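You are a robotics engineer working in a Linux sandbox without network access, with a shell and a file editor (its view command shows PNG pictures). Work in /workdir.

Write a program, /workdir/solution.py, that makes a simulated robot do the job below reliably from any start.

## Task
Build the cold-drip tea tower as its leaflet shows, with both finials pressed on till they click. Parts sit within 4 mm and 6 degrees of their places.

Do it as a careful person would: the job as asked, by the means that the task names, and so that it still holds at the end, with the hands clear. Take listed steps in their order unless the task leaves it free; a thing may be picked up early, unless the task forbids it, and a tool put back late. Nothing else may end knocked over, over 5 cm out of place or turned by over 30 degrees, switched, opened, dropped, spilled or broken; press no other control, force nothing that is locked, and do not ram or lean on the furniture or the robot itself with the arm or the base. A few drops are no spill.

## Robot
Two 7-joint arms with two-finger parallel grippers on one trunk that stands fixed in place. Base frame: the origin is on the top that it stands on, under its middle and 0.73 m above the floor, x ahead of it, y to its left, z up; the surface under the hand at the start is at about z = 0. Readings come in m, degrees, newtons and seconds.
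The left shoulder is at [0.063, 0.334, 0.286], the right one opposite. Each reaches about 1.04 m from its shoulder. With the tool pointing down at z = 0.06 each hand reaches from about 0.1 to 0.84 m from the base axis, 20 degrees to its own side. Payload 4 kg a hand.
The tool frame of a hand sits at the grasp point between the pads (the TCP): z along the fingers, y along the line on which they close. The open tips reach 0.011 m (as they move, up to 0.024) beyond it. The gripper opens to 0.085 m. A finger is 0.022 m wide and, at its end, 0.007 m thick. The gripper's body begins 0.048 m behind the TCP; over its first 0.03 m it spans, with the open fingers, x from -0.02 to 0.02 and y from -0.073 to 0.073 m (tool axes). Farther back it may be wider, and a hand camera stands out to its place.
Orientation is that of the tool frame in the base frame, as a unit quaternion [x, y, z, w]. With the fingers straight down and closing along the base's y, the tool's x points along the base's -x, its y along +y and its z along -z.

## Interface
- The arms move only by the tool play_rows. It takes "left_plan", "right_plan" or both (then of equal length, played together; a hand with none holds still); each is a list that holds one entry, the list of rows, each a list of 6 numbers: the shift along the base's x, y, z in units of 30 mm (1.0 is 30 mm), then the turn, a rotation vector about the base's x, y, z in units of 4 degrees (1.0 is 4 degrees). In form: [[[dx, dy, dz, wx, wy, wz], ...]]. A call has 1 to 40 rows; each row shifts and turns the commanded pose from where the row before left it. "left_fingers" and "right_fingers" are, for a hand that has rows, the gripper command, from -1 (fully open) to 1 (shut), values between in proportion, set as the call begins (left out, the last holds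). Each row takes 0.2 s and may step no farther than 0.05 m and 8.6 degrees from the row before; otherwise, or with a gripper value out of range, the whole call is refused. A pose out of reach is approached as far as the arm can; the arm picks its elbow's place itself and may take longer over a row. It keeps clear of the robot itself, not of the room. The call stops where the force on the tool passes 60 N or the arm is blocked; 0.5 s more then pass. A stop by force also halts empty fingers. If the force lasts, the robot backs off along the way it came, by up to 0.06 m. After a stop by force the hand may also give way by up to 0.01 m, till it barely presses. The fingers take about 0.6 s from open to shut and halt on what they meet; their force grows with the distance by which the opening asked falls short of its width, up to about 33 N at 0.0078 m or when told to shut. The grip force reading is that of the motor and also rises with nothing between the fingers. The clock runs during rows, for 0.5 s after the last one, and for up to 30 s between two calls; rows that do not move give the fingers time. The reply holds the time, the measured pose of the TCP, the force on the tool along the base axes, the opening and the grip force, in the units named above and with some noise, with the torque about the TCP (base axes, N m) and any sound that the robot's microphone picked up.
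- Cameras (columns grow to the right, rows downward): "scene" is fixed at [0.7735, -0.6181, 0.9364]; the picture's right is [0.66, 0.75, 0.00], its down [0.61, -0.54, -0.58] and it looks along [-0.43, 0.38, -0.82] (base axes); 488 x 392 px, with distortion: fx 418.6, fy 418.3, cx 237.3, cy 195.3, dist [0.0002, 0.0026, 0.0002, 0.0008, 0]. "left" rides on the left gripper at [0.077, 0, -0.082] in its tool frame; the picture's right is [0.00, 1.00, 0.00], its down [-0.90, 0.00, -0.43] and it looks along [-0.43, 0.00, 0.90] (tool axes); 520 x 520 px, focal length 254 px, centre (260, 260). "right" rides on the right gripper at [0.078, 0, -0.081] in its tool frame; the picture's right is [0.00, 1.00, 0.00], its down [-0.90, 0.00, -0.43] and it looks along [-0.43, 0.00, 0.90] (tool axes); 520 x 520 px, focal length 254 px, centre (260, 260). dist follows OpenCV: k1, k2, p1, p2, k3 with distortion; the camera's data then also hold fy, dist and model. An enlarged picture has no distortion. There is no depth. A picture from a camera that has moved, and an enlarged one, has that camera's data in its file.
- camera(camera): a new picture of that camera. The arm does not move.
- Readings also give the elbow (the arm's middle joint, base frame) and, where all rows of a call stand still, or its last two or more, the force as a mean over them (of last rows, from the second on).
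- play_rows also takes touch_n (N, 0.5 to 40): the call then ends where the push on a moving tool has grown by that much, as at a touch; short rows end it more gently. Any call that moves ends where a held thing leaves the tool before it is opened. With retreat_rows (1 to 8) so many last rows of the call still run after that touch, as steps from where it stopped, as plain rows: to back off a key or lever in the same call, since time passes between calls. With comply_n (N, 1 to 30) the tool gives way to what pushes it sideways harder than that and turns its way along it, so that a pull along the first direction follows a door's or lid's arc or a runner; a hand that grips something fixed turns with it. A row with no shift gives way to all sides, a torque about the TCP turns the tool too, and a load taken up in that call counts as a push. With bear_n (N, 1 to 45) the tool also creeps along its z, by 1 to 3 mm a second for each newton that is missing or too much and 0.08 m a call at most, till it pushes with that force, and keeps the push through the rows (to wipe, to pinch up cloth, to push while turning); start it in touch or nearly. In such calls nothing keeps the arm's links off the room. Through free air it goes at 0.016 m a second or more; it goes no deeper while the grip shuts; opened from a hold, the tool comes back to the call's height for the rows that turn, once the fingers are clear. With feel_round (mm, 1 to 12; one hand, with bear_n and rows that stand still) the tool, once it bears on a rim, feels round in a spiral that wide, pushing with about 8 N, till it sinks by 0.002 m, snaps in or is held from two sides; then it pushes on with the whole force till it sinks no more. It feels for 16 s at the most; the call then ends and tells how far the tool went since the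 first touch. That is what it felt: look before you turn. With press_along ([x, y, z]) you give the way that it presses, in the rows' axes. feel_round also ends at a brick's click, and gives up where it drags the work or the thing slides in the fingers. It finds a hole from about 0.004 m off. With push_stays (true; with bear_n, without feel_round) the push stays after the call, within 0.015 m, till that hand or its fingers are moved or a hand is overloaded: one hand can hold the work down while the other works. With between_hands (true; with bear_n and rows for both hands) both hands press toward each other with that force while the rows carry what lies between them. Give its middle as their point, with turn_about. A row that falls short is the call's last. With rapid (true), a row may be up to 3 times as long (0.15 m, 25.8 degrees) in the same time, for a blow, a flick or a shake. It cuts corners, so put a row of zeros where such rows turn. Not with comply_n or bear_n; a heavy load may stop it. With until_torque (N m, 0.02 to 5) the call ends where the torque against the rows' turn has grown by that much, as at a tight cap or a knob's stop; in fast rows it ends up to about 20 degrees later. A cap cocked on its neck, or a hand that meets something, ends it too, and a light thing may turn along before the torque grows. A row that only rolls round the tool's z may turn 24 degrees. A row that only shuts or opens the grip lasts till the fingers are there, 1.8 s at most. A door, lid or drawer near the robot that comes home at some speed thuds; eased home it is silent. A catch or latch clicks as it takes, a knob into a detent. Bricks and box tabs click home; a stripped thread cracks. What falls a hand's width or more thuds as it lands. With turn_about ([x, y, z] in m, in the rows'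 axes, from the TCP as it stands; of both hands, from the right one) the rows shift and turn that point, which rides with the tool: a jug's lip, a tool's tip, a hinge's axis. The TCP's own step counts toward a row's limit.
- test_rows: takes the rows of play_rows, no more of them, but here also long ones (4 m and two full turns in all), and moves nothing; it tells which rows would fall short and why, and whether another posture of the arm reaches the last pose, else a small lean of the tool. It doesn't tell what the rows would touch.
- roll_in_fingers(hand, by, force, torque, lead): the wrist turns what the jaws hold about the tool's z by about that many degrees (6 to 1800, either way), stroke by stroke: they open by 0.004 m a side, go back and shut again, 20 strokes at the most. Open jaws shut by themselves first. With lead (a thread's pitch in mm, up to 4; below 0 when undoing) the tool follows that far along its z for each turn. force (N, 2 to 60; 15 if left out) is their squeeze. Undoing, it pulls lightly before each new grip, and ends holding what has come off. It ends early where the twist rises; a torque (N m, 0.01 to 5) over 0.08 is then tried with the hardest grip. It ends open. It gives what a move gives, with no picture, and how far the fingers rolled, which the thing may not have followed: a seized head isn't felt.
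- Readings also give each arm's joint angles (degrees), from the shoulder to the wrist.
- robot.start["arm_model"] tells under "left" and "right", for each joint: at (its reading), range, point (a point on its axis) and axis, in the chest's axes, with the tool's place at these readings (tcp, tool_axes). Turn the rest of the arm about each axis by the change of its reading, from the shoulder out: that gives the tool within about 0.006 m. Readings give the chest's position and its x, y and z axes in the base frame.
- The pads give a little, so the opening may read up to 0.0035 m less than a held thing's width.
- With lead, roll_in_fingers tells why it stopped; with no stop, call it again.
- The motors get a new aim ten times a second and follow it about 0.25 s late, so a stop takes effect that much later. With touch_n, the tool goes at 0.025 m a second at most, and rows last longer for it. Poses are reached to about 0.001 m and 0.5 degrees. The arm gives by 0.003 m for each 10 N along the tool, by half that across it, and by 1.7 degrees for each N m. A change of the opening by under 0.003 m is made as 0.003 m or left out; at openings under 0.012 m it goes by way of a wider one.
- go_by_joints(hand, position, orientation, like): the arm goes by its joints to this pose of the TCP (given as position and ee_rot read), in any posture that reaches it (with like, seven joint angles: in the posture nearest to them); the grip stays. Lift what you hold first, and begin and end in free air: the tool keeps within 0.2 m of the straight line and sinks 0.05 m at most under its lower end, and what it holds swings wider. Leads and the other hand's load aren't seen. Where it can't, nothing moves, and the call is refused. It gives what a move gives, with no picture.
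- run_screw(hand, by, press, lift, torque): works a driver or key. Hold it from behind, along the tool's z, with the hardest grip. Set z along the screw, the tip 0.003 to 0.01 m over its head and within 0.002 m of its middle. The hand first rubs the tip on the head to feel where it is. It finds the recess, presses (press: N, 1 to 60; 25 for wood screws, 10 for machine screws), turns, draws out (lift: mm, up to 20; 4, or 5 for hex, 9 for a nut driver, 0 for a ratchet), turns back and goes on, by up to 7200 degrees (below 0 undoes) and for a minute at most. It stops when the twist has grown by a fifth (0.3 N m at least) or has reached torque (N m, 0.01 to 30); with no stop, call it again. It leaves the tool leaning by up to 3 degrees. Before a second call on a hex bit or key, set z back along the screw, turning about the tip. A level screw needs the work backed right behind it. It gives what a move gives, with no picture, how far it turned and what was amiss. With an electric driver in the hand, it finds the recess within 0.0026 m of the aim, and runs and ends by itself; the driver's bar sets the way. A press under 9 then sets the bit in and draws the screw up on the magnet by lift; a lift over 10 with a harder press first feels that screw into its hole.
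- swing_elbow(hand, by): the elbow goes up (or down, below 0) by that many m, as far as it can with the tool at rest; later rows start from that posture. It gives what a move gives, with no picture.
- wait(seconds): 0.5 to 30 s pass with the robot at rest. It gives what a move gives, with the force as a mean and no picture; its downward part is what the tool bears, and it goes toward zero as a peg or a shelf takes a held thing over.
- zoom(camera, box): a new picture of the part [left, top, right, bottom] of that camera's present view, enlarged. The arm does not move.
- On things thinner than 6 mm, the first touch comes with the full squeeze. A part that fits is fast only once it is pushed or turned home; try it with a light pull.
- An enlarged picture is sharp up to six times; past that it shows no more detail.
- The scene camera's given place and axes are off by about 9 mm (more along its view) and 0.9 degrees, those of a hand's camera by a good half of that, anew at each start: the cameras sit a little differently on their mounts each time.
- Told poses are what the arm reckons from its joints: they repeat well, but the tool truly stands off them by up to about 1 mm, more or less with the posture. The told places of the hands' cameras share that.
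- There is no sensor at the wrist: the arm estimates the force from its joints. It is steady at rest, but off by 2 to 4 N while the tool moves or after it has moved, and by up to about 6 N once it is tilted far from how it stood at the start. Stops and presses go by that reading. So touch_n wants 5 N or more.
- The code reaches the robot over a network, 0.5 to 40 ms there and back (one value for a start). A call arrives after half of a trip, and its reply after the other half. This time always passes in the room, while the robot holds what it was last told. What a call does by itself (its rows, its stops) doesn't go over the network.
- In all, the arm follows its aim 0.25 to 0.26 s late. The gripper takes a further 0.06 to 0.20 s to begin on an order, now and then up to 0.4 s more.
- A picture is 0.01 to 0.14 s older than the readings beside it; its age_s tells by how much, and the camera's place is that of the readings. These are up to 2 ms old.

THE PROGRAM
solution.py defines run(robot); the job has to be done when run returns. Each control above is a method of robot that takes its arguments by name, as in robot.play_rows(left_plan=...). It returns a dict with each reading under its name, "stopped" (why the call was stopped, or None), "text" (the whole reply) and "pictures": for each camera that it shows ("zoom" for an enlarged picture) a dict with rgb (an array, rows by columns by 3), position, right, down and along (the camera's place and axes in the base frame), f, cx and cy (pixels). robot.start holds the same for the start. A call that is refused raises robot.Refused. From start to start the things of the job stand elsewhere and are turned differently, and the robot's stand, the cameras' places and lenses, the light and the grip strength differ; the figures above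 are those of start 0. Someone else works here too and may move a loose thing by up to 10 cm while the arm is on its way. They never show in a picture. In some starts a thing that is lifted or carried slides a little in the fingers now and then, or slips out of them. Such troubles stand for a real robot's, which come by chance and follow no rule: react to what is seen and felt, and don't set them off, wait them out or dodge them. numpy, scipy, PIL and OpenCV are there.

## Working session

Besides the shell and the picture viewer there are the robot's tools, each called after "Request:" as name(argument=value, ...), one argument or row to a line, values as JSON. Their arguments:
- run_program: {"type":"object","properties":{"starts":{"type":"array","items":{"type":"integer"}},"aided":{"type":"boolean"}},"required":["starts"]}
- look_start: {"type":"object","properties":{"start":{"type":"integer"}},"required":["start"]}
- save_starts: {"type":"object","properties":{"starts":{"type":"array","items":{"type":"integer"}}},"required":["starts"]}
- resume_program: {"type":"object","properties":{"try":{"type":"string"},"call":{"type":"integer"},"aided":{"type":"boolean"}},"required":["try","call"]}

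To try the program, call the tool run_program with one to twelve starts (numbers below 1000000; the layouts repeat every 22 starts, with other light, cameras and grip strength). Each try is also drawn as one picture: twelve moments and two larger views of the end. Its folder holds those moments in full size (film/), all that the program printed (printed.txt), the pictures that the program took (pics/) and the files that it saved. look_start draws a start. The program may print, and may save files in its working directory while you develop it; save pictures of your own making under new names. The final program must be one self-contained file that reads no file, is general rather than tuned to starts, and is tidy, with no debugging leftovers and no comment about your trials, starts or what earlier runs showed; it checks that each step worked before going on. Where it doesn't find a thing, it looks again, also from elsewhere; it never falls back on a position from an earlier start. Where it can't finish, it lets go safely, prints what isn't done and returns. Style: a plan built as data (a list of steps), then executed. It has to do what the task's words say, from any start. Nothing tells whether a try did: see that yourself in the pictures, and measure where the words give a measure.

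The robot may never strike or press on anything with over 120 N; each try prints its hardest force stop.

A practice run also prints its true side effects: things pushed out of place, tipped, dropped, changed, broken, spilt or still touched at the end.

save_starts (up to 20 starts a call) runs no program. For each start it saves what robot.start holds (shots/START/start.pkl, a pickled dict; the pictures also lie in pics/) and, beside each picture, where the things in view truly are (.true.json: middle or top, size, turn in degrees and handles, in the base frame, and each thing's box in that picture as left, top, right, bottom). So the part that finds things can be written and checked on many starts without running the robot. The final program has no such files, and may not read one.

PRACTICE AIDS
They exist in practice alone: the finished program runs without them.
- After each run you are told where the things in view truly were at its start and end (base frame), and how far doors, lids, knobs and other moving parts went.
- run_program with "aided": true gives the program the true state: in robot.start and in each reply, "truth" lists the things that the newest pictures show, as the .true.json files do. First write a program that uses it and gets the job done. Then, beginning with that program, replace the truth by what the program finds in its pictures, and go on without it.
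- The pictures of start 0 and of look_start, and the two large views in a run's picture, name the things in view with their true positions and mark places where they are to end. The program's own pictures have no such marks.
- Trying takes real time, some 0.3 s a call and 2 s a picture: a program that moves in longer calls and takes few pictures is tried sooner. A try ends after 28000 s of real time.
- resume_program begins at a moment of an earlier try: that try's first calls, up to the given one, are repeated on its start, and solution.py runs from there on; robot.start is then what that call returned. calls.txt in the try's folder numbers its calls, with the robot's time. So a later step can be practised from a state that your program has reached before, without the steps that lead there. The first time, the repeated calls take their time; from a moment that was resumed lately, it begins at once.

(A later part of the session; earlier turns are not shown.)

```bash
cd /workdir/dev; cat src/70_job.py
```

```text
# ---------------------------------------------------------------- doing the job

TOUCH = 8                     # newtons that count as a touch
ATTEMPTS = 16                 # how often a step may be begun
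# Where each hand looks to take in the table: along and across its front edge.
LOOKOUTS = {"left": ((560, -130), (300, -130), (60, -200), (90, -480)),
            "right": ((130, -480), (320, -480), (330, -200), (620, -250), (560, -500))}
# From where a hand looks at one spot: turn, tilt and distance.
ROUND_VIEWS = ((-100, 0, 250), (-40, -25, 270), (0, 0, 370), (40, 25, 270), (100, 0, 250))
SEARCH_VIEWS = ((-70, 25, 340), (0, -25, 340), (0, 0, 360), (70, 25, 340))
# Where a part is offered to its seat, one after the other: along and across the hand's heading.
OFFERS = ((0, 0), (0, 0), (2, 0), (-2, 0), (0, 1.5), (0, -1.5))


class Builder:
    """The skills that the plan's steps call for."""

    def __init__(self, robot):
        self.rig = Rig(robot)
        self.bench = Bench(self.rig.arms)
        self.pressed = []

    # -------- moving

    def check_hold(self, arm):
        """Make sure that a held part is still in the fingers, and not caught by a thinner bit farther up."""
        thing = arm.held
        if thing and arm.opening < 3:
            arm.held = None
            raise Missing(thing)
        if thing and arm.opening < arm.span - 5:
            arm.span, arm.holds_true = arm.opening, False
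            arm.grip = nudged(arm.grip, [0, 0, -slide_room(thing.kind) + 8, 0, 0, 0])
            raise Setback(f"the {thing.kind.name} has slipped down in the fingers")

    def refuse(self, arm, goal):
        """Give up a goal, so that another one is chosen next time."""
        arm.barred.append(goal)
        raise NoPath(f"no clear path for the {arm.name} hand")

    def arrive(self, arm, goal, reply):
        """Check that a move has ended at its goal, with the part still in the fingers."""
        if reply["stopped"]:
            self.rig.call("wait", seconds=1)
        self.check_hold(arm)
        if "leant on" in reply["text"]:
            self.refuse(arm, goal)
        if np.linalg.norm(arm.pose[:3] - goal[:3]) > 5:
            raise Setback(f"the {arm.name} hand was held up: {reply['stopped'] or 'out of reach'}")

    def go(self, arm, goal, opening=None, clear_of=0):
        """Travel to a pose, in stages if need be, clear of all that is known and of a height over the table."""
        blocks = self.bench.obstacles(arm, parked=False) + [carpet(clear_of)]
        self.raise_elbow(arm, blocks, DRIFT)
        for _ in range(4):
            poses = route(arm, goal, arm.laden(max(arm.opening, opening or 0)), blocks)
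            if poses is None:
                break
            self.arrive(arm, poses[-1], self.rig.play(arm, poses, opening))
            there = np.allclose(tool_frame(poses[-1]), tool_frame(goal), atol=0.01)
            self.raise_elbow(arm, blocks, arm.most_drift(arm.joints, goal, blocks) if there else 3)
            if there:
                return
        self.refuse(arm, goal)

    def raise_elbow(self, arm, blocks, drift):
        """Put an elbow that has drifted aside by this much up again, if the hand has room to stray meanwhile."""
        goal = arm.pose
        if abs(arm.joints[2]) > drift and arm.can_unfold(arm.joints, goal, arm.laden(arm.opening), blocks):
            self.arrive(arm, goal, self.rig.unfold(arm, goal))

    def check_links(self, arm, goal):
        """Make sure that the elbow, as it now stands, stays clear of everything on the way straight down to a pose."""
        poses = straight(arm.pose, goal, 12)
        _, elbows = arm.follow(poses)
        if arm.link_gap(poses[:len(elbows)], self.bench.obstacles(arm), elbows).min() < -5:
            self.refuse(arm, goal)

    def slide(self, arm, goal, **options):
        if goal[2] < arm.pose[2] - 3:
            self.check_links(arm, goal)
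        self.arrive(arm, goal, self.rig.line(arm, goal, **options))

    def rise(self, arm, height):
        self.slide(arm, raised(pose_of(arm.aim), height), stride=10)

    def lower(self, arm, goal, force=TOUCH):
        """Go down towards a pose till the hand, or what it holds, bears on something."""
        self.check_links(arm, goal)
        reply = self.rig.line(arm, goal, stride=3, touch_n=force)
        self.arrive(arm, arm.pose, reply)

    def park(self, arm, clear_of=0):
        pose = self.bench.park_pose(arm)
        if np.linalg.norm(arm.pose[:3] - pose[:3]) > 10:
            self.go(arm, pose, clear_of=clear_of)

    def use(self, arm, clear_of=0):
        """Leave the table to one arm."""
        self.park(self.bench.other(arm), clear_of)

    def overlook(self, arm, pose, heights, opening=None):
        """Go to the first of these heights over a pose at which the hand has room."""
        poses = np.array([raised(pose, height) for height in heights])
        costs = awkwardness(arm, poses, opening or arm.opening, 0, self.bench.obstacles(arm))
        self.go(arm, poses[np.argmax(costs < 5) if costs.min() < 5 else -1], opening)

    # -------- finding

    def visit(self, arm, looks, clear_of):
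        """Go to these looks (point, turn, tilt, distance), as far as the arm can, and take a picture at each."""
        self.use(arm, clear_of)
        for look in looks:
            with contextlib.suppress(NoPath):
                self.go(arm, vantage(self.bench, arm, *look, clear_of), None if arm.held else FULL_OPENING, clear_of)
                yield self.rig.picture(arm)

    def scan_table(self, turn, clear_of):
        return [view for arm in self.rig.arms for view in self.visit(
            arm, [(placed(self.bench.edge, [*spot, 0]), turn, 0, 450) for spot in LOOKOUTS[arm.name]], clear_of)]

    def get_ready(self):
        """Raise the arms, find the table, the leaflet and the base, gauge the cameras and find the parts."""
        bench, rig = self.bench, self.rig
        for arm in rig.arms:
            if arm.pose[2] < 340:
                self.slide(arm, raised(arm.pose, 340 - arm.pose[2]))
        for arm in rig.arms:
            rig.unfold(arm, bench.park_pose(arm))
        left, right = rig.arms
        self.go(left, left.from_polar([400, -20, 420, 0, 0]))
        views = [rig.picture(left), rig.picture(right)]
        bench.edge = Survey(views, bench.fixtures()).table_edge()
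        for turn in (0, 50, -50):
            views += self.scan_table(turn, 280)
            survey = Survey(views, bench.fixtures())
            bench.edge = survey.table_edge()
            found = [survey.candidates(kind, kind.stances[0], bench.on_table(GRID), 1) for kind in (LEAFLET, BASE)]
            if all(best and best[0][0] > 0.25 for best in found):
                bench.leaflet, bench.base = (best[0][1] for best in found)
                break
        else:
            raise Setback("the base and the leaflet were not found")
        for arm in reversed(rig.arms):
            views += self.gauge_camera(arm)
        for reach in (60, 10):
            fit(views, [bench.leaflet], sliding(reach, 3), MAST)
        self.take_stock(views, False)
        self.search(left)
        bench.holders += [Thing(REST, frame_at(shelf.foot * [1, 1, 0], shelf.heading))
                          for shelf in bench.loose if shelf.kind is SHELF]

    def gauge_camera(self, arm):
        """Look at the base from all round to learn how the camera sits; the wide views taken for it."""
        base = self.bench.base
        for _ in range(3):
            wide, close, arm.mount = [], [], np.eye(4)
            for view in self.visit(arm, [(base.foot, *wish) for wish in ROUND_VIEWS], LOOSE_HEIGHT):
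                wide.append(view)
                close.append(self.rig.picture(arm, base.points, 25))
            if len(wide) > 2:
                match_readings(arm, wide)
                if calibrate(arm, wide + close, base, self.bench.fixtures()) > 0.55:
                    return wide
            self.find_tower(arm)
        raise Setback(f"the {arm.name} camera could not be gauged")

    def find_tower(self, arm):
        """Find the base anew near its last place, and with it all that stands on it."""
        bench, base = self.bench, self.bench.base
        top = max(LOOSE_HEIGHT, *(thing.points[:, 2].max() for thing in bench.tower()))
        views = list(self.visit(arm, [(base.foot, turn, 0, top + 260) for turn in (-70, 0, 70)], top))
        near = np.linalg.norm(GRID - base.foot, axis=2) < 160
        for _, found in Survey(views, bench.fixtures()).candidates(BASE, BASE.stances[0], near, 2):
            turn = wrap(2 * (found.heading - base.heading)) / 2
            change = frame_at(found.foot, base.heading + turn) @ np.linalg.inv(base.frame)
            if self.fit_tower(views, change, sliding(14, 6)):
                return

    def fit_tower(self, views, change, freedoms):
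        """Fit the tower, moved by a change, to these views; whether they plainly show it, and it is left there."""
        fits = []
        for share in (0.25, 1):
            tower = [Thing(thing.kind, change @ thing.frame) for thing in self.bench.tower()]
            fits.append((fit(views, tower, np.multiply(freedoms, share), self.bench.fixtures()), tower))
        quality, tower = max(fits, key=lambda pair: pair[0])
        if quality < BASE.plain:
            return False
        for thing, seen in zip(self.bench.tower(), tower):
            thing.frame = seen.frame
        return True

    def wanted(self):
        """The kinds of the parts that are still needed and have no known place."""
        kinds = [step.kind for step in PLAN if step.action == "seat"] + [RACK]
        for thing in self.bench.things() + [arm.held for arm in self.rig.arms if arm.held]:
            if thing.kind in kinds:
                kinds.remove(thing.kind)
        return kinds

    def take_stock(self, views, any_way):
        """Add the wanted parts that these views show, in their usual stances or in any way."""
        bench = self.bench
        blocks = bench.fixtures() + [block for thing in bench.tower() + bench.loose for block in thing.blocks()]
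        allowed = bench.on_table(GRID) & np.all([block.distance(GRID + UP * 10) > 4 for block in blocks], axis=0)
        survey = Survey(views, blocks, self.screens(None))
        for thing in survey.find(self.wanted(), allowed, bench.things(), any_way, bench.mistaken):
            (bench.holders if thing.kind is RACK else bench.loose).append(thing)

    def search(self, arm, near=None):
        """Look for the wanted parts: round the place where one was last seen, then all over the table."""
        views = []
        if near is not None:
            views += self.visit(arm, [(near * [1, 1, 0], *wish) for wish in SEARCH_VIEWS], LOOSE_HEIGHT)
            self.take_stock(views, True)
        for turn in (50, -50):
            if set(self.wanted()) - {RACK}:
                views += self.scan_table(turn, LOOSE_HEIGHT)
                self.take_stock(views, True)
                self.bench.mistaken.clear()

    def screens(self, thing):
        """The blocks that may hide a thing from a camera."""
        return self.bench.fixtures() + solid_blocks(other for other in self.bench.things() if other is not thing)

    def sight(self, arm, thing, reach, earlier=()):
        """Look closely at a loose part and put its place right; the view that was taken."""
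        before, view = thing.frame, self.rig.picture(arm, thing.points, reach + 4)
        fitter = fit_any_way if thing.kind is FINIAL and reach >= 8 else fit_loose
        if fitter([*earlier, view], thing, reach, self.screens(thing)) < thing.kind.plain:
            thing.frame = before
            raise Missing(thing)
        return view

    def check_neighbours(self, arm, thing):
        """Make sure that the tall parts round one are still where the hand's way takes them to be."""
        near = [other for other in self.bench.loose if other is not thing and other.kind.height > 40
                and np.linalg.norm(other.foot - thing.foot) < 220
                and not any(other.apart(old) < 10 for old in self.bench.mistaken)]
        view = near and self.rig.picture(arm)
        for other in near:
            blocks = self.screens(other)
            if shown_share(view, other, blocks) > 0.6 and all(
                    fit([view], [other.copy()], sliding(reach), blocks) < 0.45 for reach in (2, 6)):
                self.sight(arm, other, 9)

    # -------- picking

    def take_hold(self, arm, thing, grasp):
        """Shut the fingers on a part by this grasp; False if the look from above calls for a new choice."""
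        rise, opening = lift_height(thing), ready_opening(thing.kind)
        hold, expected = np.linalg.inv(thing.frame) @ tool_frame(grasp), thing.points
        self.overlook(arm, grasp, np.linspace(max(rise, 160 - grasp[2]), rise, 4), opening)
        self.sight(arm, thing, 9)
        if np.linalg.norm(thing.points - expected, axis=1).max() > 5:
            return False
        self.check_neighbours(arm, thing)
        self.slide(arm, raised(pose_of(thing.frame @ hold), rise), stride=5, touch_n=TOUCH)
        view = self.sight(arm, thing, 4)
        self.slide(arm, raised(pose_of(thing.frame @ hold), rise))
        self.slide(arm, pose_of(thing.frame @ hold), stride=5, touch_n=TOUCH)
        self.sight(arm, thing, 1.5, [view])
        self.slide(arm, pose_of(thing.frame @ hold))
        self.rig.fingers(arm, 0)
        if not -4.5 < arm.opening - thing.kind.width < 7:
            self.rig.fingers(arm, opening)
            raise Missing(thing)
        return True

    def pick(self, arm, thing, grasp):
        """Take a part and lift it clear; whether it is in the hand. A grasp that goes wrong is not chosen again."""
        self.use(arm)
        try:
            if not self.take_hold(arm, thing, grasp):
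                return False
        except Setback:
            arm.barred.append(grasp)
            raise
        self.bench.loose.remove(thing)
        arm.take(thing)
        self.rise(arm, lift_height(thing))
        return True

    def let_go(self, arm):
        """Open the fingers and rise clear of the part."""
        thing, arm.held = arm.held, None
        self.rig.fingers(arm, ready_opening(thing.kind))
        self.rise(arm, lift_height(thing) - 10)

    def put_down(self, arm, pose):
        """Lower the held part at a pose till it rests, and leave it there."""
        thing = arm.held
        self.go(arm, raised(pose, lift_height(Thing(thing.kind, tool_frame(pose) @ arm.grip))))
        self.lower(arm, raised(pose, -4))
        if arm.pose[2] - pose[2] > slide_room(thing.kind):
            self.refuse(arm, pose)
        thing.frame = resting(thing)
        self.bench.loose.append(thing)
        self.let_go(arm)

    def put_back(self, arm):
        self.put_down(arm, way_back(self.bench, arm))

    def shift(self, things, seat):
        """Stand up or move one of these parts, none of which can be brought to the seat as it is."""
        ways = list(filter(None, (best_shift(self.bench, thing, seat) for thing in things)))
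        if not ways:
            for arm in self.rig.arms:
                arm.barred.clear()
            raise Missing(things[0], "cannot be reached")
        _, thing, arm, grasp, pose = min(ways, key=lambda way: way[0])
        if self.pick(arm, thing, grasp):
            self.put_down(arm, pose)
            self.bench.used_spots.append(thing.middle * [1, 1, 0])

    def fetch(self, step):
        """Get the part of a step into a hand that can seat it."""
        for _ in range(8):
            things, seat = [thing for thing in self.bench.loose if thing.kind is step.kind], self.bench.seat(step)
            if not things:
                raise Setback(f"no {step.kind.name} was found")
            way = best_way(self.bench, things, seat)
            if way is None:
                self.shift(things, seat)
            elif self.pick(way[2], way[1], way[3]):
                return way[2]
        raise Setback(f"the {step.kind.name} was not picked up")

    # -------- seating

    def sight_tower(self, arm, reach, earlier=()):
        """Look at the tower and put its place right; this view and the earlier ones."""
        points = np.vstack([thing.points for thing in self.bench.tower()])
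        views = [*earlier, self.rig.picture(arm, points, reach + 4)]
        freedoms, change = sliding(reach, reach / 3), frame_at(-UP * self.bench.base.foot[2])
        if earlier:
            freedoms, change = freedoms + [[0, 0, 1, 0, 0, 0]], np.eye(4)
        if not self.fit_tower(views, change, freedoms):
            raise Missing(self.bench.base)
        return views

    def line_up(self, arm, step):
        """See the seat from both sides, then hold the part just over it; the pose in which the part will sit."""
        bench, thing = self.bench, arm.held
        poses, costs = placement_costs(bench, arm, thing, arm.grip, bench.seat(step))
        if not np.isfinite(costs.min()):
            arm.barred.append(arm.source)
            self.put_back(arm)
            raise Setback(f"the {thing.kind.name} cannot be seated as it was held")
        choice, low, views = costs.argmin(), thing.kind.plunge + 25, []
        high = max(max(part.points[:, 2].max() for part in bench.tower()) + 25 - step.z, low + 25)
        aside = level(poses[choice, 3] + 90) * (80 if thing.kind.slab else 35)
        aside *= np.sign(aside @ (arm.pose - poses[choice])[:3])
        for shift, height in ((aside, high), (-aside, low + 15)):
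            with contextlib.suppress(NoPath):
                self.overlook(arm, shifted(poses[choice], shift), np.linspace(height, low + 10, 4))
                views = self.sight_tower(arm, 3 if views else 8, views)
        self.go(arm, raised(placements(thing.kind, arm.grip, bench.seat(step))[choice], low))
        views = self.sight_tower(arm, 2 if views else 8, views)
        views.append(self.rig.picture(arm, np.vstack([thing.points, thing.points - UP * (low + 10)]), 4))
        if not fit_held(views[-1], arm):
            arm.holds_true = False
            raise Setback(f"the {thing.kind.name} has turned in the fingers")
        for support in bench.supports(step).values():
            fit(views, [support], sliding(1.5, 0.5 * bool(support.kind.slab)), self.screens(support))
        return placements(thing.kind, arm.grip, bench.seat(step))[choice]

    def offer(self, arm, step, along, across):
        """Lower the held part onto its seat, so far off the seen place; whether it went all the way down."""
        goal = self.line_up(arm, step)
        goal = shifted(goal, along * level(goal[3]) + across * level(goal[3] + 90))
        lowest = self.bench.seat(step)[2, 3] + min(step.kind.plunge / 2, 6)
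        self.slide(arm, raised(goal, step.kind.plunge + 10), stride=5, touch_n=14)
        for force in (TOUCH, 14):
            self.lower(arm, raised(goal, -force * 0.6), force)
            if step.kind is FINIAL or arm.held.foot[2] > lowest:
                straight_still = fit_held(self.rig.picture(arm, arm.held.points, 12), arm)
                if step.kind is FINIAL and not straight_still:
                    break
            if arm.held.foot[2] <= lowest:
                return True
        self.rise(arm, lowest + step.kind.plunge + 25 - arm.held.foot[2])
        return False

    def seat(self, step):
        """Bring a part to its seat, lower it by feel, let go and look at it."""
        if step not in self.bench.built:
            arm = next((arm for arm in self.rig.arms if arm.held), None) or self.fetch(step)
            if not any(self.offer(arm, step, *offset) for offset in OFFERS):
                self.put_back(arm)
                raise Setback(f"the {step.kind.name} did not go down onto its seat")
            self.bench.built[step] = Thing(step.kind, self.bench.seat(step))
            self.let_go(arm)
        self.inspect(self.busy_arm(), step)

    def inspect(self, arm, step):
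        """Make sure that a part sits in its place, with looks from elsewhere if the first one leaves a doubt."""
        bench, thing, closes = self.bench, self.bench.built[step], []
        looks = self.visit(arm, [(thing.middle, turn, 0, 220) for turn in (-60, 60)], LOOSE_HEIGHT)
        for view in itertools.chain([None], looks):
            if view:
                self.sight_tower(arm, 6)
            expected = thing.frame
            closes.append(self.rig.picture(arm, thing.points, 10))
            quality = fit(closes[-1:], [thing], sliding(5, bool(thing.kind.slab)), self.screens(thing))
            if quality > thing.kind.plain and np.linalg.norm(thing.foot - expected[:3, 3]) < 3:
                return
            thing.frame = expected
        del bench.built[step]
        qualities = [fit(closes, [thing], tumbling(thing, reach), self.screens(thing)) for reach in (9, 6, 3)]
        if qualities[-1] < thing.kind.plain or thing.kind.plunge > lift_height(thing):
            raise Missing(thing)
        bench.loose.append(thing)
        raise Setback(f"the {thing.kind.name} sits askew")

    def press(self, step):
        """Press a finial home with the tips of the shut fingers, till it clicks."""
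        bench, rig = self.bench, self.rig
        seated = next(done for done in bench.built if done.kind is FINIAL and done.x == step.x)
        finial = bench.built[seated]

        def on_top(heading):
            return pose_with([0, 0, finger_tip(0)], finial.foot + UP * FINIAL.height, heading, 0)

        poses = np.array([on_top(heading) for heading in range(0, 360, 15)])
        costs = np.array([awkwardness(arm, poses, 0, 30, bench.obstacles(arm, finial))
                          + 2 * (arm is not self.busy_arm()) for arm in rig.arms])
        which, choice = np.unravel_index(costs.argmin(), costs.shape)
        arm = rig.arms[which]
        self.use(arm)
        self.go(arm, raised(poses[choice], 30), 0)
        self.sight_tower(arm, 4)
        self.inspect(arm, seated)
        pose = on_top(poses[choice, 3])
        self.go(arm, raised(pose, 30), 0)
        for force in (18, 26, 34):
            if rig.snaps == len(self.pressed):
                self.slide(arm, raised(pose, 6))
                rig.line(arm, raised(pose, -force), stride=1.2, touch_n=force)
        self.slide(arm, raised(pose, 30))
        if rig.snaps == len(self.pressed):
            raise Setback("the finial did not click")
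        self.pressed.append(step)
        rig.snaps = len(self.pressed)
        finial.frame = frame_at(UP * (step.z - seated.z)) @ finial.frame

    # -------- the whole

    def busy_arm(self):
        """The arm that is farther from where it waits."""
        return max(self.rig.arms, key=lambda arm: np.linalg.norm(arm.pose[:3] - self.bench.park_pose(arm)[:3]))

    def recover(self, setback, afresh):
        """Get the hands into free air, empty if afresh, and the knowledge of the table right again."""
        bench, arm, near = self.bench, self.busy_arm(), None
        if arm.pose[2] < LOOSE_HEIGHT + 30:
            self.rig.line(arm, raised(arm.pose, 60), stride=5, touch_n=15)
        if arm.held and (afresh or not arm.holds_true):
            self.put_back(arm)
        if isinstance(setback, NoPath):
            self.park(arm)
        elif isinstance(setback, Missing) and setback.thing is bench.base:
            self.find_tower(arm)
        elif isinstance(setback, Missing):
            near = setback.thing.middle
            bench.mistaken.append(setback.thing)
            bench.loose = [thing for thing in bench.loose if thing is not setback.thing]
        if not arm.held:
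            self.search(arm, near)

    def carry_out(self, plan):
        """Do the steps in their order, going back to one whose part has come off; those that are not done."""
        done, begun, setback = set(), dict.fromkeys(plan, 0), None
        while to_do := [step for step in plan if step not in done or step.action == "seat"
                        and step not in self.bench.built]:
            step = to_do[0]
            begun[step] += 1
            if begun[step] > ATTEMPTS:
                break
            try:
                if setback:
                    self.recover(setback, begun[step] % 4 == 0)
                getattr(self, step.action)(step)
                done.add(step)
                setback = None
                self.bench.forget_setbacks()
            except Setback as trouble:
                print(f"{step}: {trouble}")
                setback = trouble
        return to_do

    def stand_back(self):
        """Put back whatever is still held and take both hands away."""
        for arm in sorted(self.rig.arms, key=lambda arm: arm is not self.busy_arm()):
            for _ in range(2):
                with contextlib.suppress(Setback):
                    if arm.held:
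                        self.put_back(arm)
                    self.park(arm)


def run(robot):
    builder, to_do = Builder(robot), PLAN
    try:
        builder.get_ready()
        to_do = builder.carry_out(PLAN)
    except Setback as setback:
        print(f"Could not begin: {setback}")
    builder.stand_back()
    print("Not done: " + "; ".join(map(str, to_do)) if to_do else "The tower is built.")
```

View /workdir/runs/033_start151/film.png

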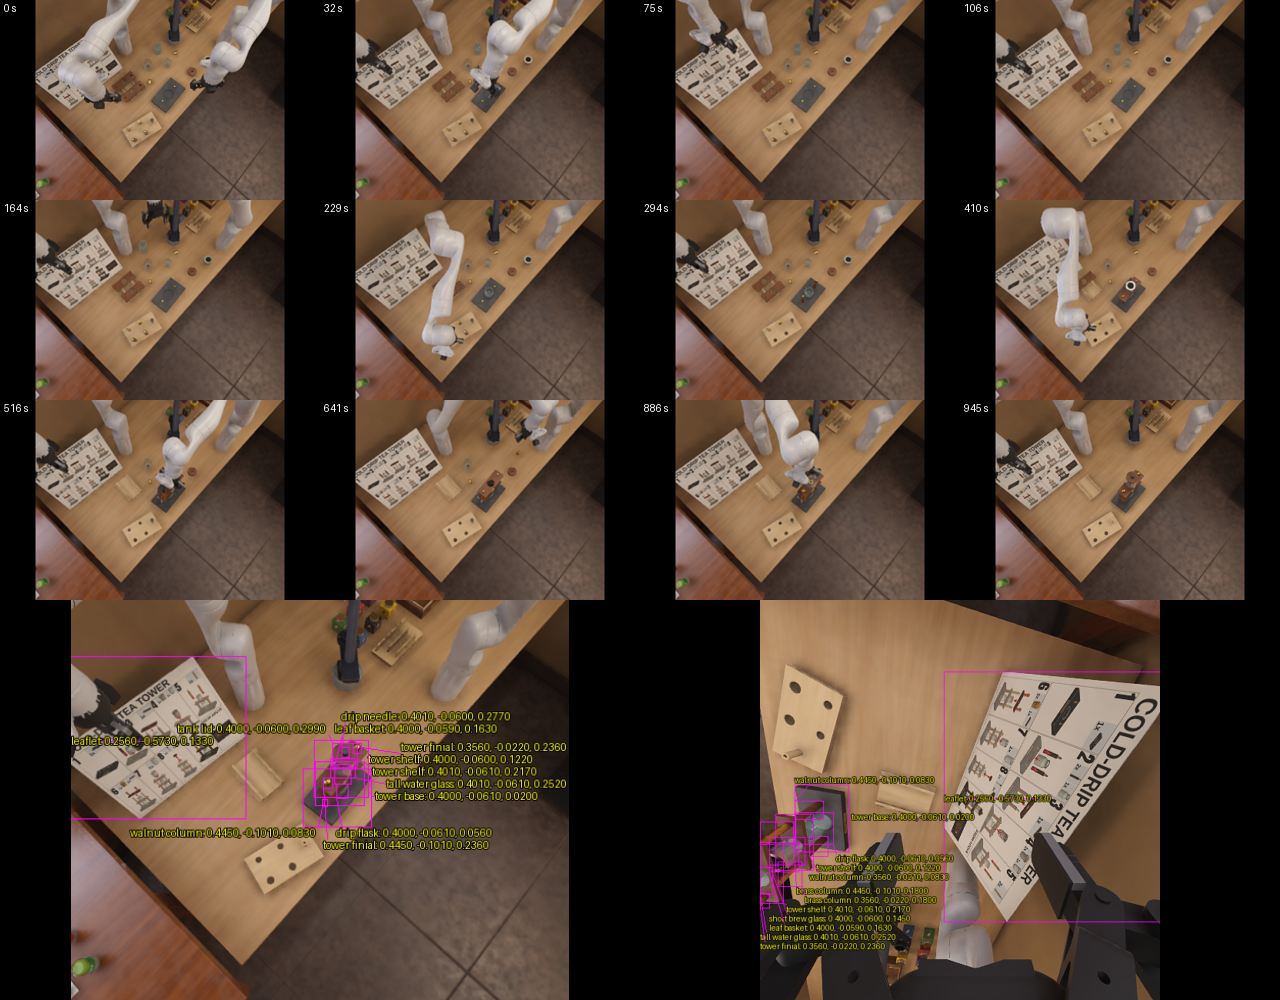

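```bash
cd /workdir/dev; ls; ls ../pics | head; ls ../runs | tail -30; ls ../runs/033_start151 ../runs/033_start151/pics | head -30
```

```text
R.pkl
a.png
b.png
ba.py
cal.py
cal0.pkl
cal2.py
cal3.py
cal4.py
cal5.py
cal6.py
cal_cache.py
cock_tail.py
dims.py
drop2_tail.py
drop_set.py
drop_tail.py
e1.py
e2.py
e3.py
e4.py
e5.py
e6.py
e7.py
e8.py
ed.py
elev.py
ev.py
fake.py
fin.pkl
fin_set.py
fits.py
fk.sh
held.pkl
held.py
held_res.pkl
held_set.py
hough.py
kin0.py
lay.pkl
layouts.py
lg.py
lib0.py
lib1.py
m2.py
mk.sh
mont.py
mont0.png
mont1.png
mounts.pkl
np1.pkl
np2.pkl
o1.txt
o2.txt
off_tail.py
ortho.py
ortho2.py
ov.py
plan.py
q_024.pkl
q_029.pkl
rec.py
src
src_022
src_024
src_026
src_027
src_032
survey_tail.py
t1.py
t10.py
t11.py
t12.py
t13.py
t14.py
t15.py
t16.py
t17.py
t18.py
t19.py
t2.py
t20.py
t21.py
t22.py
t23.py
t24.py
t25.py
t26.py
t27.py
t28.py
t29.py
t3.py
t30.py
t31.py
t32.py
t33.py
t34.py
t35.py
t36.py
t37.py
t38.py
t39.py
t4.py
t40.py
t41.py
t42.py
t43.py
t44.py
t45.py
t46.py
t47.py
t48.py
t49.py
t5.py
t50.py
t51.py
t52.py
t53.py
t54.py
t55.py
t56.py
t57.py
t6.py
t7.py
t8.py
t9.py
tail.py
tile.py
tr.py
truth.txt
028_start48
028_start53
028_start55
029_start104
029_start109
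029_start115
029_start123
029_start127
029_start132
030_start123
030_start127
030_start132
031_start123
031_start132
032_start140
032_start141
032_start142
032_start143
032_start144
032_start145
032_start146
032_start147
033_start148
033_start149
033_start150
033_start151
033_start152
033_start153
033_start154
033_start155
../runs/033_start151:
calls.txt
film
film.png
log.pkl
pics
printed.txt
solution.py

../runs/033_start151/pics:
000_left.json
000_left.png
000_right.json
000_right.png
000_scene.json
000_scene.png
010_left.json
010_left.png
011_right.json
011_right.png
015_left.json
015_left.png
017_left.json
017_left.png
019_left.json
019_left.png
023_left.json
023_left.png
031_right.json
031_right.png
```

```bash
cd /workdir/dev; cat src/30_arm.py src/60_rig.py
```

```text
# ---------------------------------------------------------------- arms: reach and clearance

FULL_OPENING = 85
MAST = [rod([0, 0, 0], [0, 0, 60], 52), box(np.eye(4), [0, 0, 75], (48, 32, 25)),
        box(np.eye(4), [-25, 0, 108], (100, 30, 22)), rod([0, 0, 100], [-230, 0, 1000], 26)]
# The edges of an open finger's pad that the hand's camera sees, in the tool frame.
PAD_LINES = (((11, 49.05, -25), (11, 49.05, 5)), ((11, 43.9, -25), (11, 43.9, 5)), ((-11, 42.5, -24), (-11, 42.5, 4)),
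             ((11, 44.5, -26.4), (11, 49, -26.4)), ((-6, 42.5, 11), (6, 42.5, 11)), ((9.5, 44, 9.7), (9.5, 48.5, 9.7)))
# The ranges of the joints: with the elbow up, the third joint being zero, and with the elbow drifting aside.
JOINT_LIMITS = np.array([[-165, 165], [-35, 100], [12, 141], [-150, 150], [12, 114], [-160, 160]])
DRIFT_LIMITS = ((-170, -60, -65, 8, -170, 8, -170), (170, 115, 65, 144, 170, 116, 170))
DRIFT = 28                        # of the third joint, beyond which the elbow is put up again
# The links as spheres: how far along from the elbow to the wrist or to the shoulder, and the radius.
FOREARM = np.array([(0, 92), (0.2, 70), (0.4, 60), (0.6, 60), (0.8, 60)])
UPPER_ARM = np.array([(0.15, 85), (0.3, 70), (0.45, 62)])
WRIST = np.array([(-26, 50), (26, 50)])       # along the axis of its bend


def finger_tip(opening):
    """How far the finger tips reach beyond the grasp point."""
    return np.sqrt(57.15 ** 2 - (36.8 - (FULL_OPENING - opening) / 2) ** 2) - 32.7


def hand_spheres(opening):
    """The hand as spheres (x, y, z, radius) in the tool frame."""
    tip, pad = finger_tip(opening), opening / 2
    finger = [(x, pad + 3, tip - 3, 3) for x in (-8, 0, 8)]
    finger += [(x, pad + 7, tip - back, 7) for x in (-5, 5) for back in (14, 24, 34)]
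    finger += [(x, y, z, 13) for x in (-7, 7) for y, z in
               ((pad + 9, tip - 49), (pad + 20, tip - 56), (pad / 2 + 38, -68), (56, -86), (26, -63), (8, -61))]
    finger += [(62, 27, -152, 27)]
    body = [(0, 0, z, 44) for z in range(-122, -320, -38)]
    body += [(0, 0, -92, 26), (-38, 0, -96, 20), (-38, 0, -116, 20), (85, 0, -100, 25), (55, 0, -118, 12)]
    return np.array(body + finger + [(x, -y, z, r) for x, y, z, r in finger], float)


def finger_blocks(tool, opening):
    """The fingers and the palm, as they stand in the way of the hand's camera."""
    tip, pad = finger_tip(opening), opening / 2
    blocks = [box(tool, [0, 0, -100], (38, 50, 37))]
    for side in (-1, 1):
        root, knuckle = np.array([0, side * 12.7, -84]), np.array([0, side * (pad + 7), tip - 51])
        link = rod(root, knuckle, 6.5)
        blocks += [box(tool, [0, side * (pad + 3.7), tip - 19], (11, 3.7, 19)),
                   box(tool, [0, side * (pad + 10), tip - 34], (13.5, 7, 25)),
                   box(tool, [0, side * (pad + 30), tip - 72], (15, 23, 30)),
                   Block(tool @ link.frame, (6.5, 20, link.half[2] + 6))]
    return blocks


def tool_axes(poses):
    """The tool's axes, as columns, at these hand poses."""
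    ahead, tilt = level(poses[..., 3]), np.radians(poses[..., 4:5])
    x = ahead * np.cos(tilt) - UP * np.sin(tilt)
    z = -ahead * np.sin(tilt) - UP * np.cos(tilt)
    return np.stack([x, np.cross(z, x), z], -1)


def tool_frame(pose):
    frame = np.eye(4)
    frame[:3, :3], frame[:3, 3] = tool_axes(pose), pose[:3]
    return frame


def pose_of(frame):
    heading, along = heading_of(frame[:3, 1]) + 90, frame[:3, 2]
    return np.array([*frame[:3, 3], heading, np.degrees(np.arctan2(-along @ level(heading), -along[2]))])


def pose_with(point_in_tool, point, heading, tilt):
    """The hand pose that brings a point of the tool frame to a point of the room."""
    pose = np.array([0, 0, 0, heading, tilt], float)
    pose[:3] = point - tool_axes(pose) @ point_in_tool
    return pose


def straight(start, goal, stride):
    """The poses, a row apart, that lead straight from one pose to another."""
    change = goal - start
    change[3] = wrap(change[3])
    rows = int(max(np.linalg.norm(change[:3]) / stride, np.linalg.norm(change[3:]) / 7)) + 1
    return start + change * np.arange(1, rows + 1)[:, None] / rows


def shifted(poses, shift):
    return poses + np.append(shift, [0, 0])


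def raised(poses, height):
    return shifted(poses, UP * height)


def grip_of(pose, thing):
    """A part's frame in the tool frame, once the pads have squared it up and have it midway between them."""
    grip, sideways = np.linalg.inv(tool_frame(pose)) @ thing.frame, np.array([0.0, 1.0, 0.0])
    by_ends = abs(grip[1, 2]) > 0.7
    height = thing.kind.pinched_at(by_ends)
    pinch = placed(grip, UP * height) * [1, 0, 1]
    y, z = np.copysign(1, grip[1, 1]) * sideways, unit(grip[:3, 2] * [1, 0, 1])
    if by_ends:
        y, z = UP, np.copysign(1, grip[1, 2]) * sideways
    grip[:3] = np.column_stack([np.cross(y, z), y, z, pinch - height * z])
    return grip


def least_gap(points, radii, blocks, skip):
    """The least gap, up to 60, between the blocks and each set of spheres; a few of them tell which sets are near."""
    gap = np.full(len(points), 60.0)
    for block in blocks:
        near = block.distance(points[:, ::skip]).min(1) < 150
        if near.any():
            gap[near] = np.minimum(gap[near], (block.distance(points[near]) - radii).min(1))
    return gap


def hand_gap(poses, hand, blocks):
    """The least gap between the blocks and the spheres of a hand, per pose."""
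    return least_gap(poses[:, None, :3] + hand[:, :3] @ tool_axes(poses).transpose(0, 2, 1), hand[:, 3], blocks, 4)


class Arm:
    """One arm: its geometry, where it stands and what it holds."""

    def __init__(self, name, start):
        self.name = name
        model = start["arm_model"][name]
        points = 1000 * (np.array(model["point"] + [model["tcp"]]) + start["chest position"])
        self.start_points, self.start_axes, self.start_joints = points, np.array(model["axis"]), model["at"]
        self.start_turn = np.transpose(model["tool_axes"])
        self.shoulder = np.array([points[0, 0], points[0, 1], points[1, 2]])
        self.upper, self.fore, self.hand = np.linalg.norm(points[[3, 5, 7]] - points[[1, 3, 5]], axis=1)
        self.sense = -np.sign(model["axis"][0][2])    # the right arm is the left one's mirror image
        self.mount = np.eye(4)                        # how the camera truly sits, against what is told
        self.datum = np.eye(4)                        # brings the camera's told place into line with the tool's
        self.held = None
        self.grip = None                              # the held part's frame in the tool frame
        self.span = None                              # the opening at which that part is held
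        self.source = None                            # the pose in which it was gripped
        self.holds_true = False                       # whether that grip is good enough to seat it
        self.barred = []                              # poses that have not worked out during this step
        self.read(start)
        self.aim = self.frame                         # where the tool was last told to go
        self.camera = np.linalg.inv(self.frame) @ View(start["pictures"][name], self).told
        self.focal = start["pictures"][name]["f"]

    def read(self, reply):
        self.frame = np.eye(4)
        self.frame[:3, :3] = Rotation.from_quat(reply[self.name + "_ee_rot"]).as_matrix()
        self.frame[:3, 3] = 1000 * np.array(reply[self.name + "_position"])
        self.opening = 1000 * reply[self.name + "_opening"]
        self.force = np.array(reply[self.name + "_wrist_force"])
        self.joints = np.array(reply[self.name + "_joint angles"], float)
        if self.held:
            self.held.frame = self.frame @ self.grip

    def take(self, thing):
        """Let a part ride with the tool."""
        self.held, self.grip, self.span = thing, grip_of(self.pose, thing), self.opening
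        self.source, self.holds_true = self.pose, thing.grips_true
        thing.frame = self.frame @ self.grip

    @property
    def pose(self):
        return pose_of(self.frame)

    def posture(self, poses):
        """Joint angles (the third is left out: it is zero), elbow and wrist, elbow up."""
        axes = tool_axes(poses)
        wrist = poses[..., :3] - self.hand * axes[..., 2]
        reach = wrist - self.shoulder
        bearing, out = heading_of(reach), np.hypot(reach[..., 0], reach[..., 1])
        cosine = (out ** 2 + reach[..., 2] ** 2 - self.upper ** 2 - self.fore ** 2) / (2 * self.upper * self.fore)
        bend = np.arccos(np.clip(cosine, -1, 1))
        lift = np.arctan2(out, reach[..., 2]) - np.arctan2(self.fore * np.sin(bend),
                                                           self.upper + self.fore * np.cos(bend))
        ahead = level(bearing)
        elbow = self.shoulder + self.upper * (ahead * np.sin(lift)[..., None] + UP * np.cos(lift)[..., None])
        along, side = unit(wrist - elbow), np.cross(UP, ahead)
        turn = np.stack([np.cross(side, along), side, along], -2) @ axes
        angles = np.degrees([lift, bend, np.arctan2(turn[..., 1, 2], turn[..., 0, 2]),
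                             np.arccos(np.clip(turn[..., 2, 2], -1, 1)),
                             np.arctan2(-turn[..., 2, 1], turn[..., 2, 0])])
        return np.stack([-bearing, *angles], -1), elbow, wrist

    def joint_angles(self, pose):
        angles = self.posture(pose)[0]
        return np.insert(angles * [self.sense, 1, 1, self.sense, 1, self.sense], 2, 0)

    def joint_room(self, poses):
        """How far the tightest joint stays from its limit."""
        angles = self.posture(poses)[0]
        return np.minimum(angles - JOINT_LIMITS[:, 0], JOINT_LIMITS[:, 1] - angles).min(-1)

    def chain(self, joints):
        """At these joint angles: a point on each joint's axis and the grasp point, the axes, and the tool's axes."""
        points, axes, turn = self.start_points.copy(), self.start_axes.copy(), self.start_turn
        for i, angle in enumerate(np.radians(joints - self.start_joints)):
            swing = cv2.Rodrigues(axes[i] * angle)[0]
            points[i + 1:] = points[i] + (points[i + 1:] - points[i]) @ swing.T
            axes[i + 1:], turn = axes[i + 1:] @ swing.T, swing @ turn
        return points, axes, turn

    def follow(self, poses):
        """Joint angles and elbow along these poses, taken with the least joint motion, till the posture turns odd."""
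        joints, track = self.joints, []
        low, high = np.minimum(DRIFT_LIMITS[0], joints - 3), np.maximum(DRIFT_LIMITS[1], joints + 3)
        points, axes, turn = self.chain(joints)
        for pose in poses:
            jacobian = np.vstack([np.cross(axes, points[7] - points[:7]).T / 1000, axes.T])
            wanted = np.append((pose[:3] - points[7]) / 1000, cv2.Rodrigues(tool_axes(pose) @ turn.T)[0])
            joints = joints + np.degrees(jacobian.T @ np.linalg.solve(jacobian @ jacobian.T + 1e-5 * np.eye(6), wanted))
            if track and ((joints < low) | (joints > high)).any():
                break
            points, axes, turn = self.chain(joints)
            track.append((joints, points[3]))
        return map(np.array, zip(*track))

    def most_drift(self, joints, pose, blocks):
        """How far the elbow may drift aside at a pose: only a little if that brings the links near to something."""
        aside, up = self.link_gap(np.array([pose, pose]), blocks, [self.chain(joints)[0][3], self.posture(pose)[1]])
        return DRIFT if aside > up - 10 else 8

    def can_unfold(self, joints, pose, hand, blocks):
        """Whether there is room to go from these joint angles to the elbow-up posture, while the hand strays."""
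        chains = [self.chain(between) for between in np.linspace(joints, self.joint_angles(pose), 7)]
        poses = np.array([pose_of(np.column_stack([turn, points[7]])) for points, _, turn in chains])
        elbows = np.array([points[3] for points, _, _ in chains])
        stray = np.linalg.norm(poses[:, :3] - poses[0, :3], axis=1).max()
        return (self.joint_room(pose) > 0 and self.link_gap(poses, blocks, elbows).min() > 0
                and hand_gap(poses, hand, blocks).min() > min(20 + stray, 50))

    def laden(self, opening):
        """The hand and what it holds, as spheres in the tool frame."""
        load = placed(self.grip, surface_points(self.held.kind)) if self.held else np.zeros((0, 3))
        return np.vstack([hand_spheres(opening), np.column_stack([load, np.zeros(len(load))])])

    def link_gap(self, poses, blocks, elbow=None):
        """The least gap between the blocks and the arm's links, per pose; the elbow is up unless it is given."""
        _, elbow_up, wrist = self.posture(poses)
        elbow = elbow_up if elbow is None else elbow
        bend = unit(np.cross(wrist - elbow, tool_axes(poses)[..., 2]))
        points = [elbow + (wrist - elbow) * t for t in FOREARM[:, 0]] + [wrist + bend * side for side in WRIST[:, 0]]
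        points += [elbow + (self.shoulder - elbow) * t for t in UPPER_ARM[:, 0]]
        return least_gap(np.stack(points, 1), np.vstack([FOREARM, WRIST, UPPER_ARM])[:, 1], blocks, 1)

    def pedestal(self):
        x, y, z = self.shoulder
        return [rod([x, y, 0], [x, y, z + 50], 58), rod([x, y, z - 110], [x, y, z + 65], 85)]

    def blocks(self, pose):
        """This arm at a pose, as an obstacle for the other one."""
        _, elbow, wrist = self.posture(pose)
        frame = tool_frame(pose)
        return [rod(self.shoulder, elbow + 60 * unit(elbow - self.shoulder), 90),
                rod(elbow, wrist + 50 * unit(wrist - elbow), 90),
                rod(placed(frame, [25, 0, 50]), placed(frame, [25, 0, -350]), 115)]

    def polar(self, pose):
        """A pose as distance and bearing from the shoulder, z, heading against the bearing, and tilt."""
        out = pose[:2] - self.shoulder[:2]
        return np.array([np.hypot(*out), heading_of(out), pose[2], wrap(pose[3] - heading_of(out)), pose[4]])

    def from_polar(self, polar):
        polar = np.asarray(polar, float)
        place = self.shoulder[:2] + polar[..., :1] * level(polar[..., 1])[..., :2]
        return np.concatenate([place, polar[..., 2:3], polar[..., 1:2] + polar[..., 3:4], polar[..., 4:]], -1)

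    def sweep(self, corners):
        """Poses, a row apart, along arcs about the shoulder through these polar corners, with a pause at each."""
        legs = []
        for a, b in itertools.pairwise(corners):
            d = b - a
            length = np.linalg.norm([d[0], np.radians(d[1]) * max(a[0], b[0]), d[2]])
            rows = max(length / 36, np.hypot(d[1] + d[3], d[4]) / 7.5, abs(d[1]) / 7.5)
            legs += [np.linspace(a, b, int(np.ceil(rows)) + 1)] * bool(rows > 0.001)
        return self.from_polar(np.vstack(legs or corners))

# ---------------------------------------------------------------- the robot's controls

PICTURE_SIZE = 520


class Rig:
    """The robot's controls in this program's units; it keeps the arms' readings up to date."""

    def __init__(self, robot):
        self.robot = robot
        self.arms = [Arm(name, robot.start) for name in ("left", "right")]
        self.snaps = 0            # how often a push fit was heard to go home

    def call(self, control, **arguments):
        try:
            reply = getattr(self.robot, control)(**arguments)
        except self.robot.Refused as refusal:
            raise Setback(f"{control} was refused: {refusal}") from refusal
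        self.snaps += "heard: snap" in reply["text"]
        for arm in self.arms:
            if arm.name + "_position" in reply:
                arm.read(reply)
        return reply

    def picture(self, arm, around=None, margin=0):
        """A picture from a hand's camera, enlarged to hold the points around, if given, with a margin."""
        if around is None:
            return View(self.call("camera", camera=arm.name)["pictures"][arm.name], arm)
        local = within(arm.frame @ arm.camera @ arm.mount, around)
        local = np.vstack([local + [shift, shift, 0] for shift in (-margin, margin)])
        pixels = np.clip(local[:, :2] / np.maximum(local[:, 2:], 1) * arm.focal + PICTURE_SIZE / 2, 0, PICTURE_SIZE)
        low, high = pixels.min(0), pixels.max(0)
        size = np.clip((high - low).max(), PICTURE_SIZE / 6, PICTURE_SIZE)
        corner = np.clip((low + high - size) / 2, 0, PICTURE_SIZE - size)
        window = np.floor(corner).astype(int).tolist() + (np.floor(corner) + int(size)).astype(int).tolist()
        return View(self.call("zoom", camera=arm.name, box=window)["pictures"]["zoom"], arm)

    def play(self, arm, poses, opening=None, **options):
        """Play one row for each pose, forty to a call, till a call is stopped."""
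        frames = np.array([arm.aim] + [tool_frame(pose) for pose in poses])
        turns = Rotation.from_matrix(frames[1:, :3, :3] @ frames[:-1, :3, :3].transpose(0, 2, 1))
        rows = np.hstack([np.diff(frames[:, :3, 3], axis=0) / 30, turns.as_rotvec(degrees=True) / 4])
        if opening is not None:
            options[arm.name + "_fingers"] = float(1 - 2 * opening / FULL_OPENING)
        for first in range(0, len(rows), 40):
            reply = self.call("play_rows", **{arm.name + "_plan": [rows[first:first + 40].tolist()]}, **options)
            if reply["stopped"] or "out of reach" in reply["text"]:
                arm.aim = arm.frame
                return reply
        astray = np.linalg.norm(arm.frame[:3, 3] - frames[-1, :3, 3]) > 2
        arm.aim = blended(frames[-1], arm.frame, 0 if "touch_n" in options else 1 if astray else 0.5)
        return reply

    def line(self, arm, goal, stride=30, **options):
        """Go straight to a pose near by."""
        return self.play(arm, straight(pose_of(arm.aim), goal, stride), **options)

    def fingers(self, arm, opening):
        self.call("play_rows", **{arm.name + "_plan": [[[0] * 6]],
                                  arm.name + "_fingers": float(1 - 2 * opening / FULL_OPENING)})

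    def unfold(self, arm, pose):
        """Go to a pose by the joints, into the posture with the elbow up."""
        reply = self.call("go_by_joints", hand=arm.name, position=(pose[:3] / 1000).tolist(),
                          orientation=Rotation.from_matrix(tool_axes(pose)).as_quat().tolist(),
                          like=arm.joint_angles(pose).tolist())
        arm.aim = arm.frame if reply["stopped"] else tool_frame(pose)
        return reply
```

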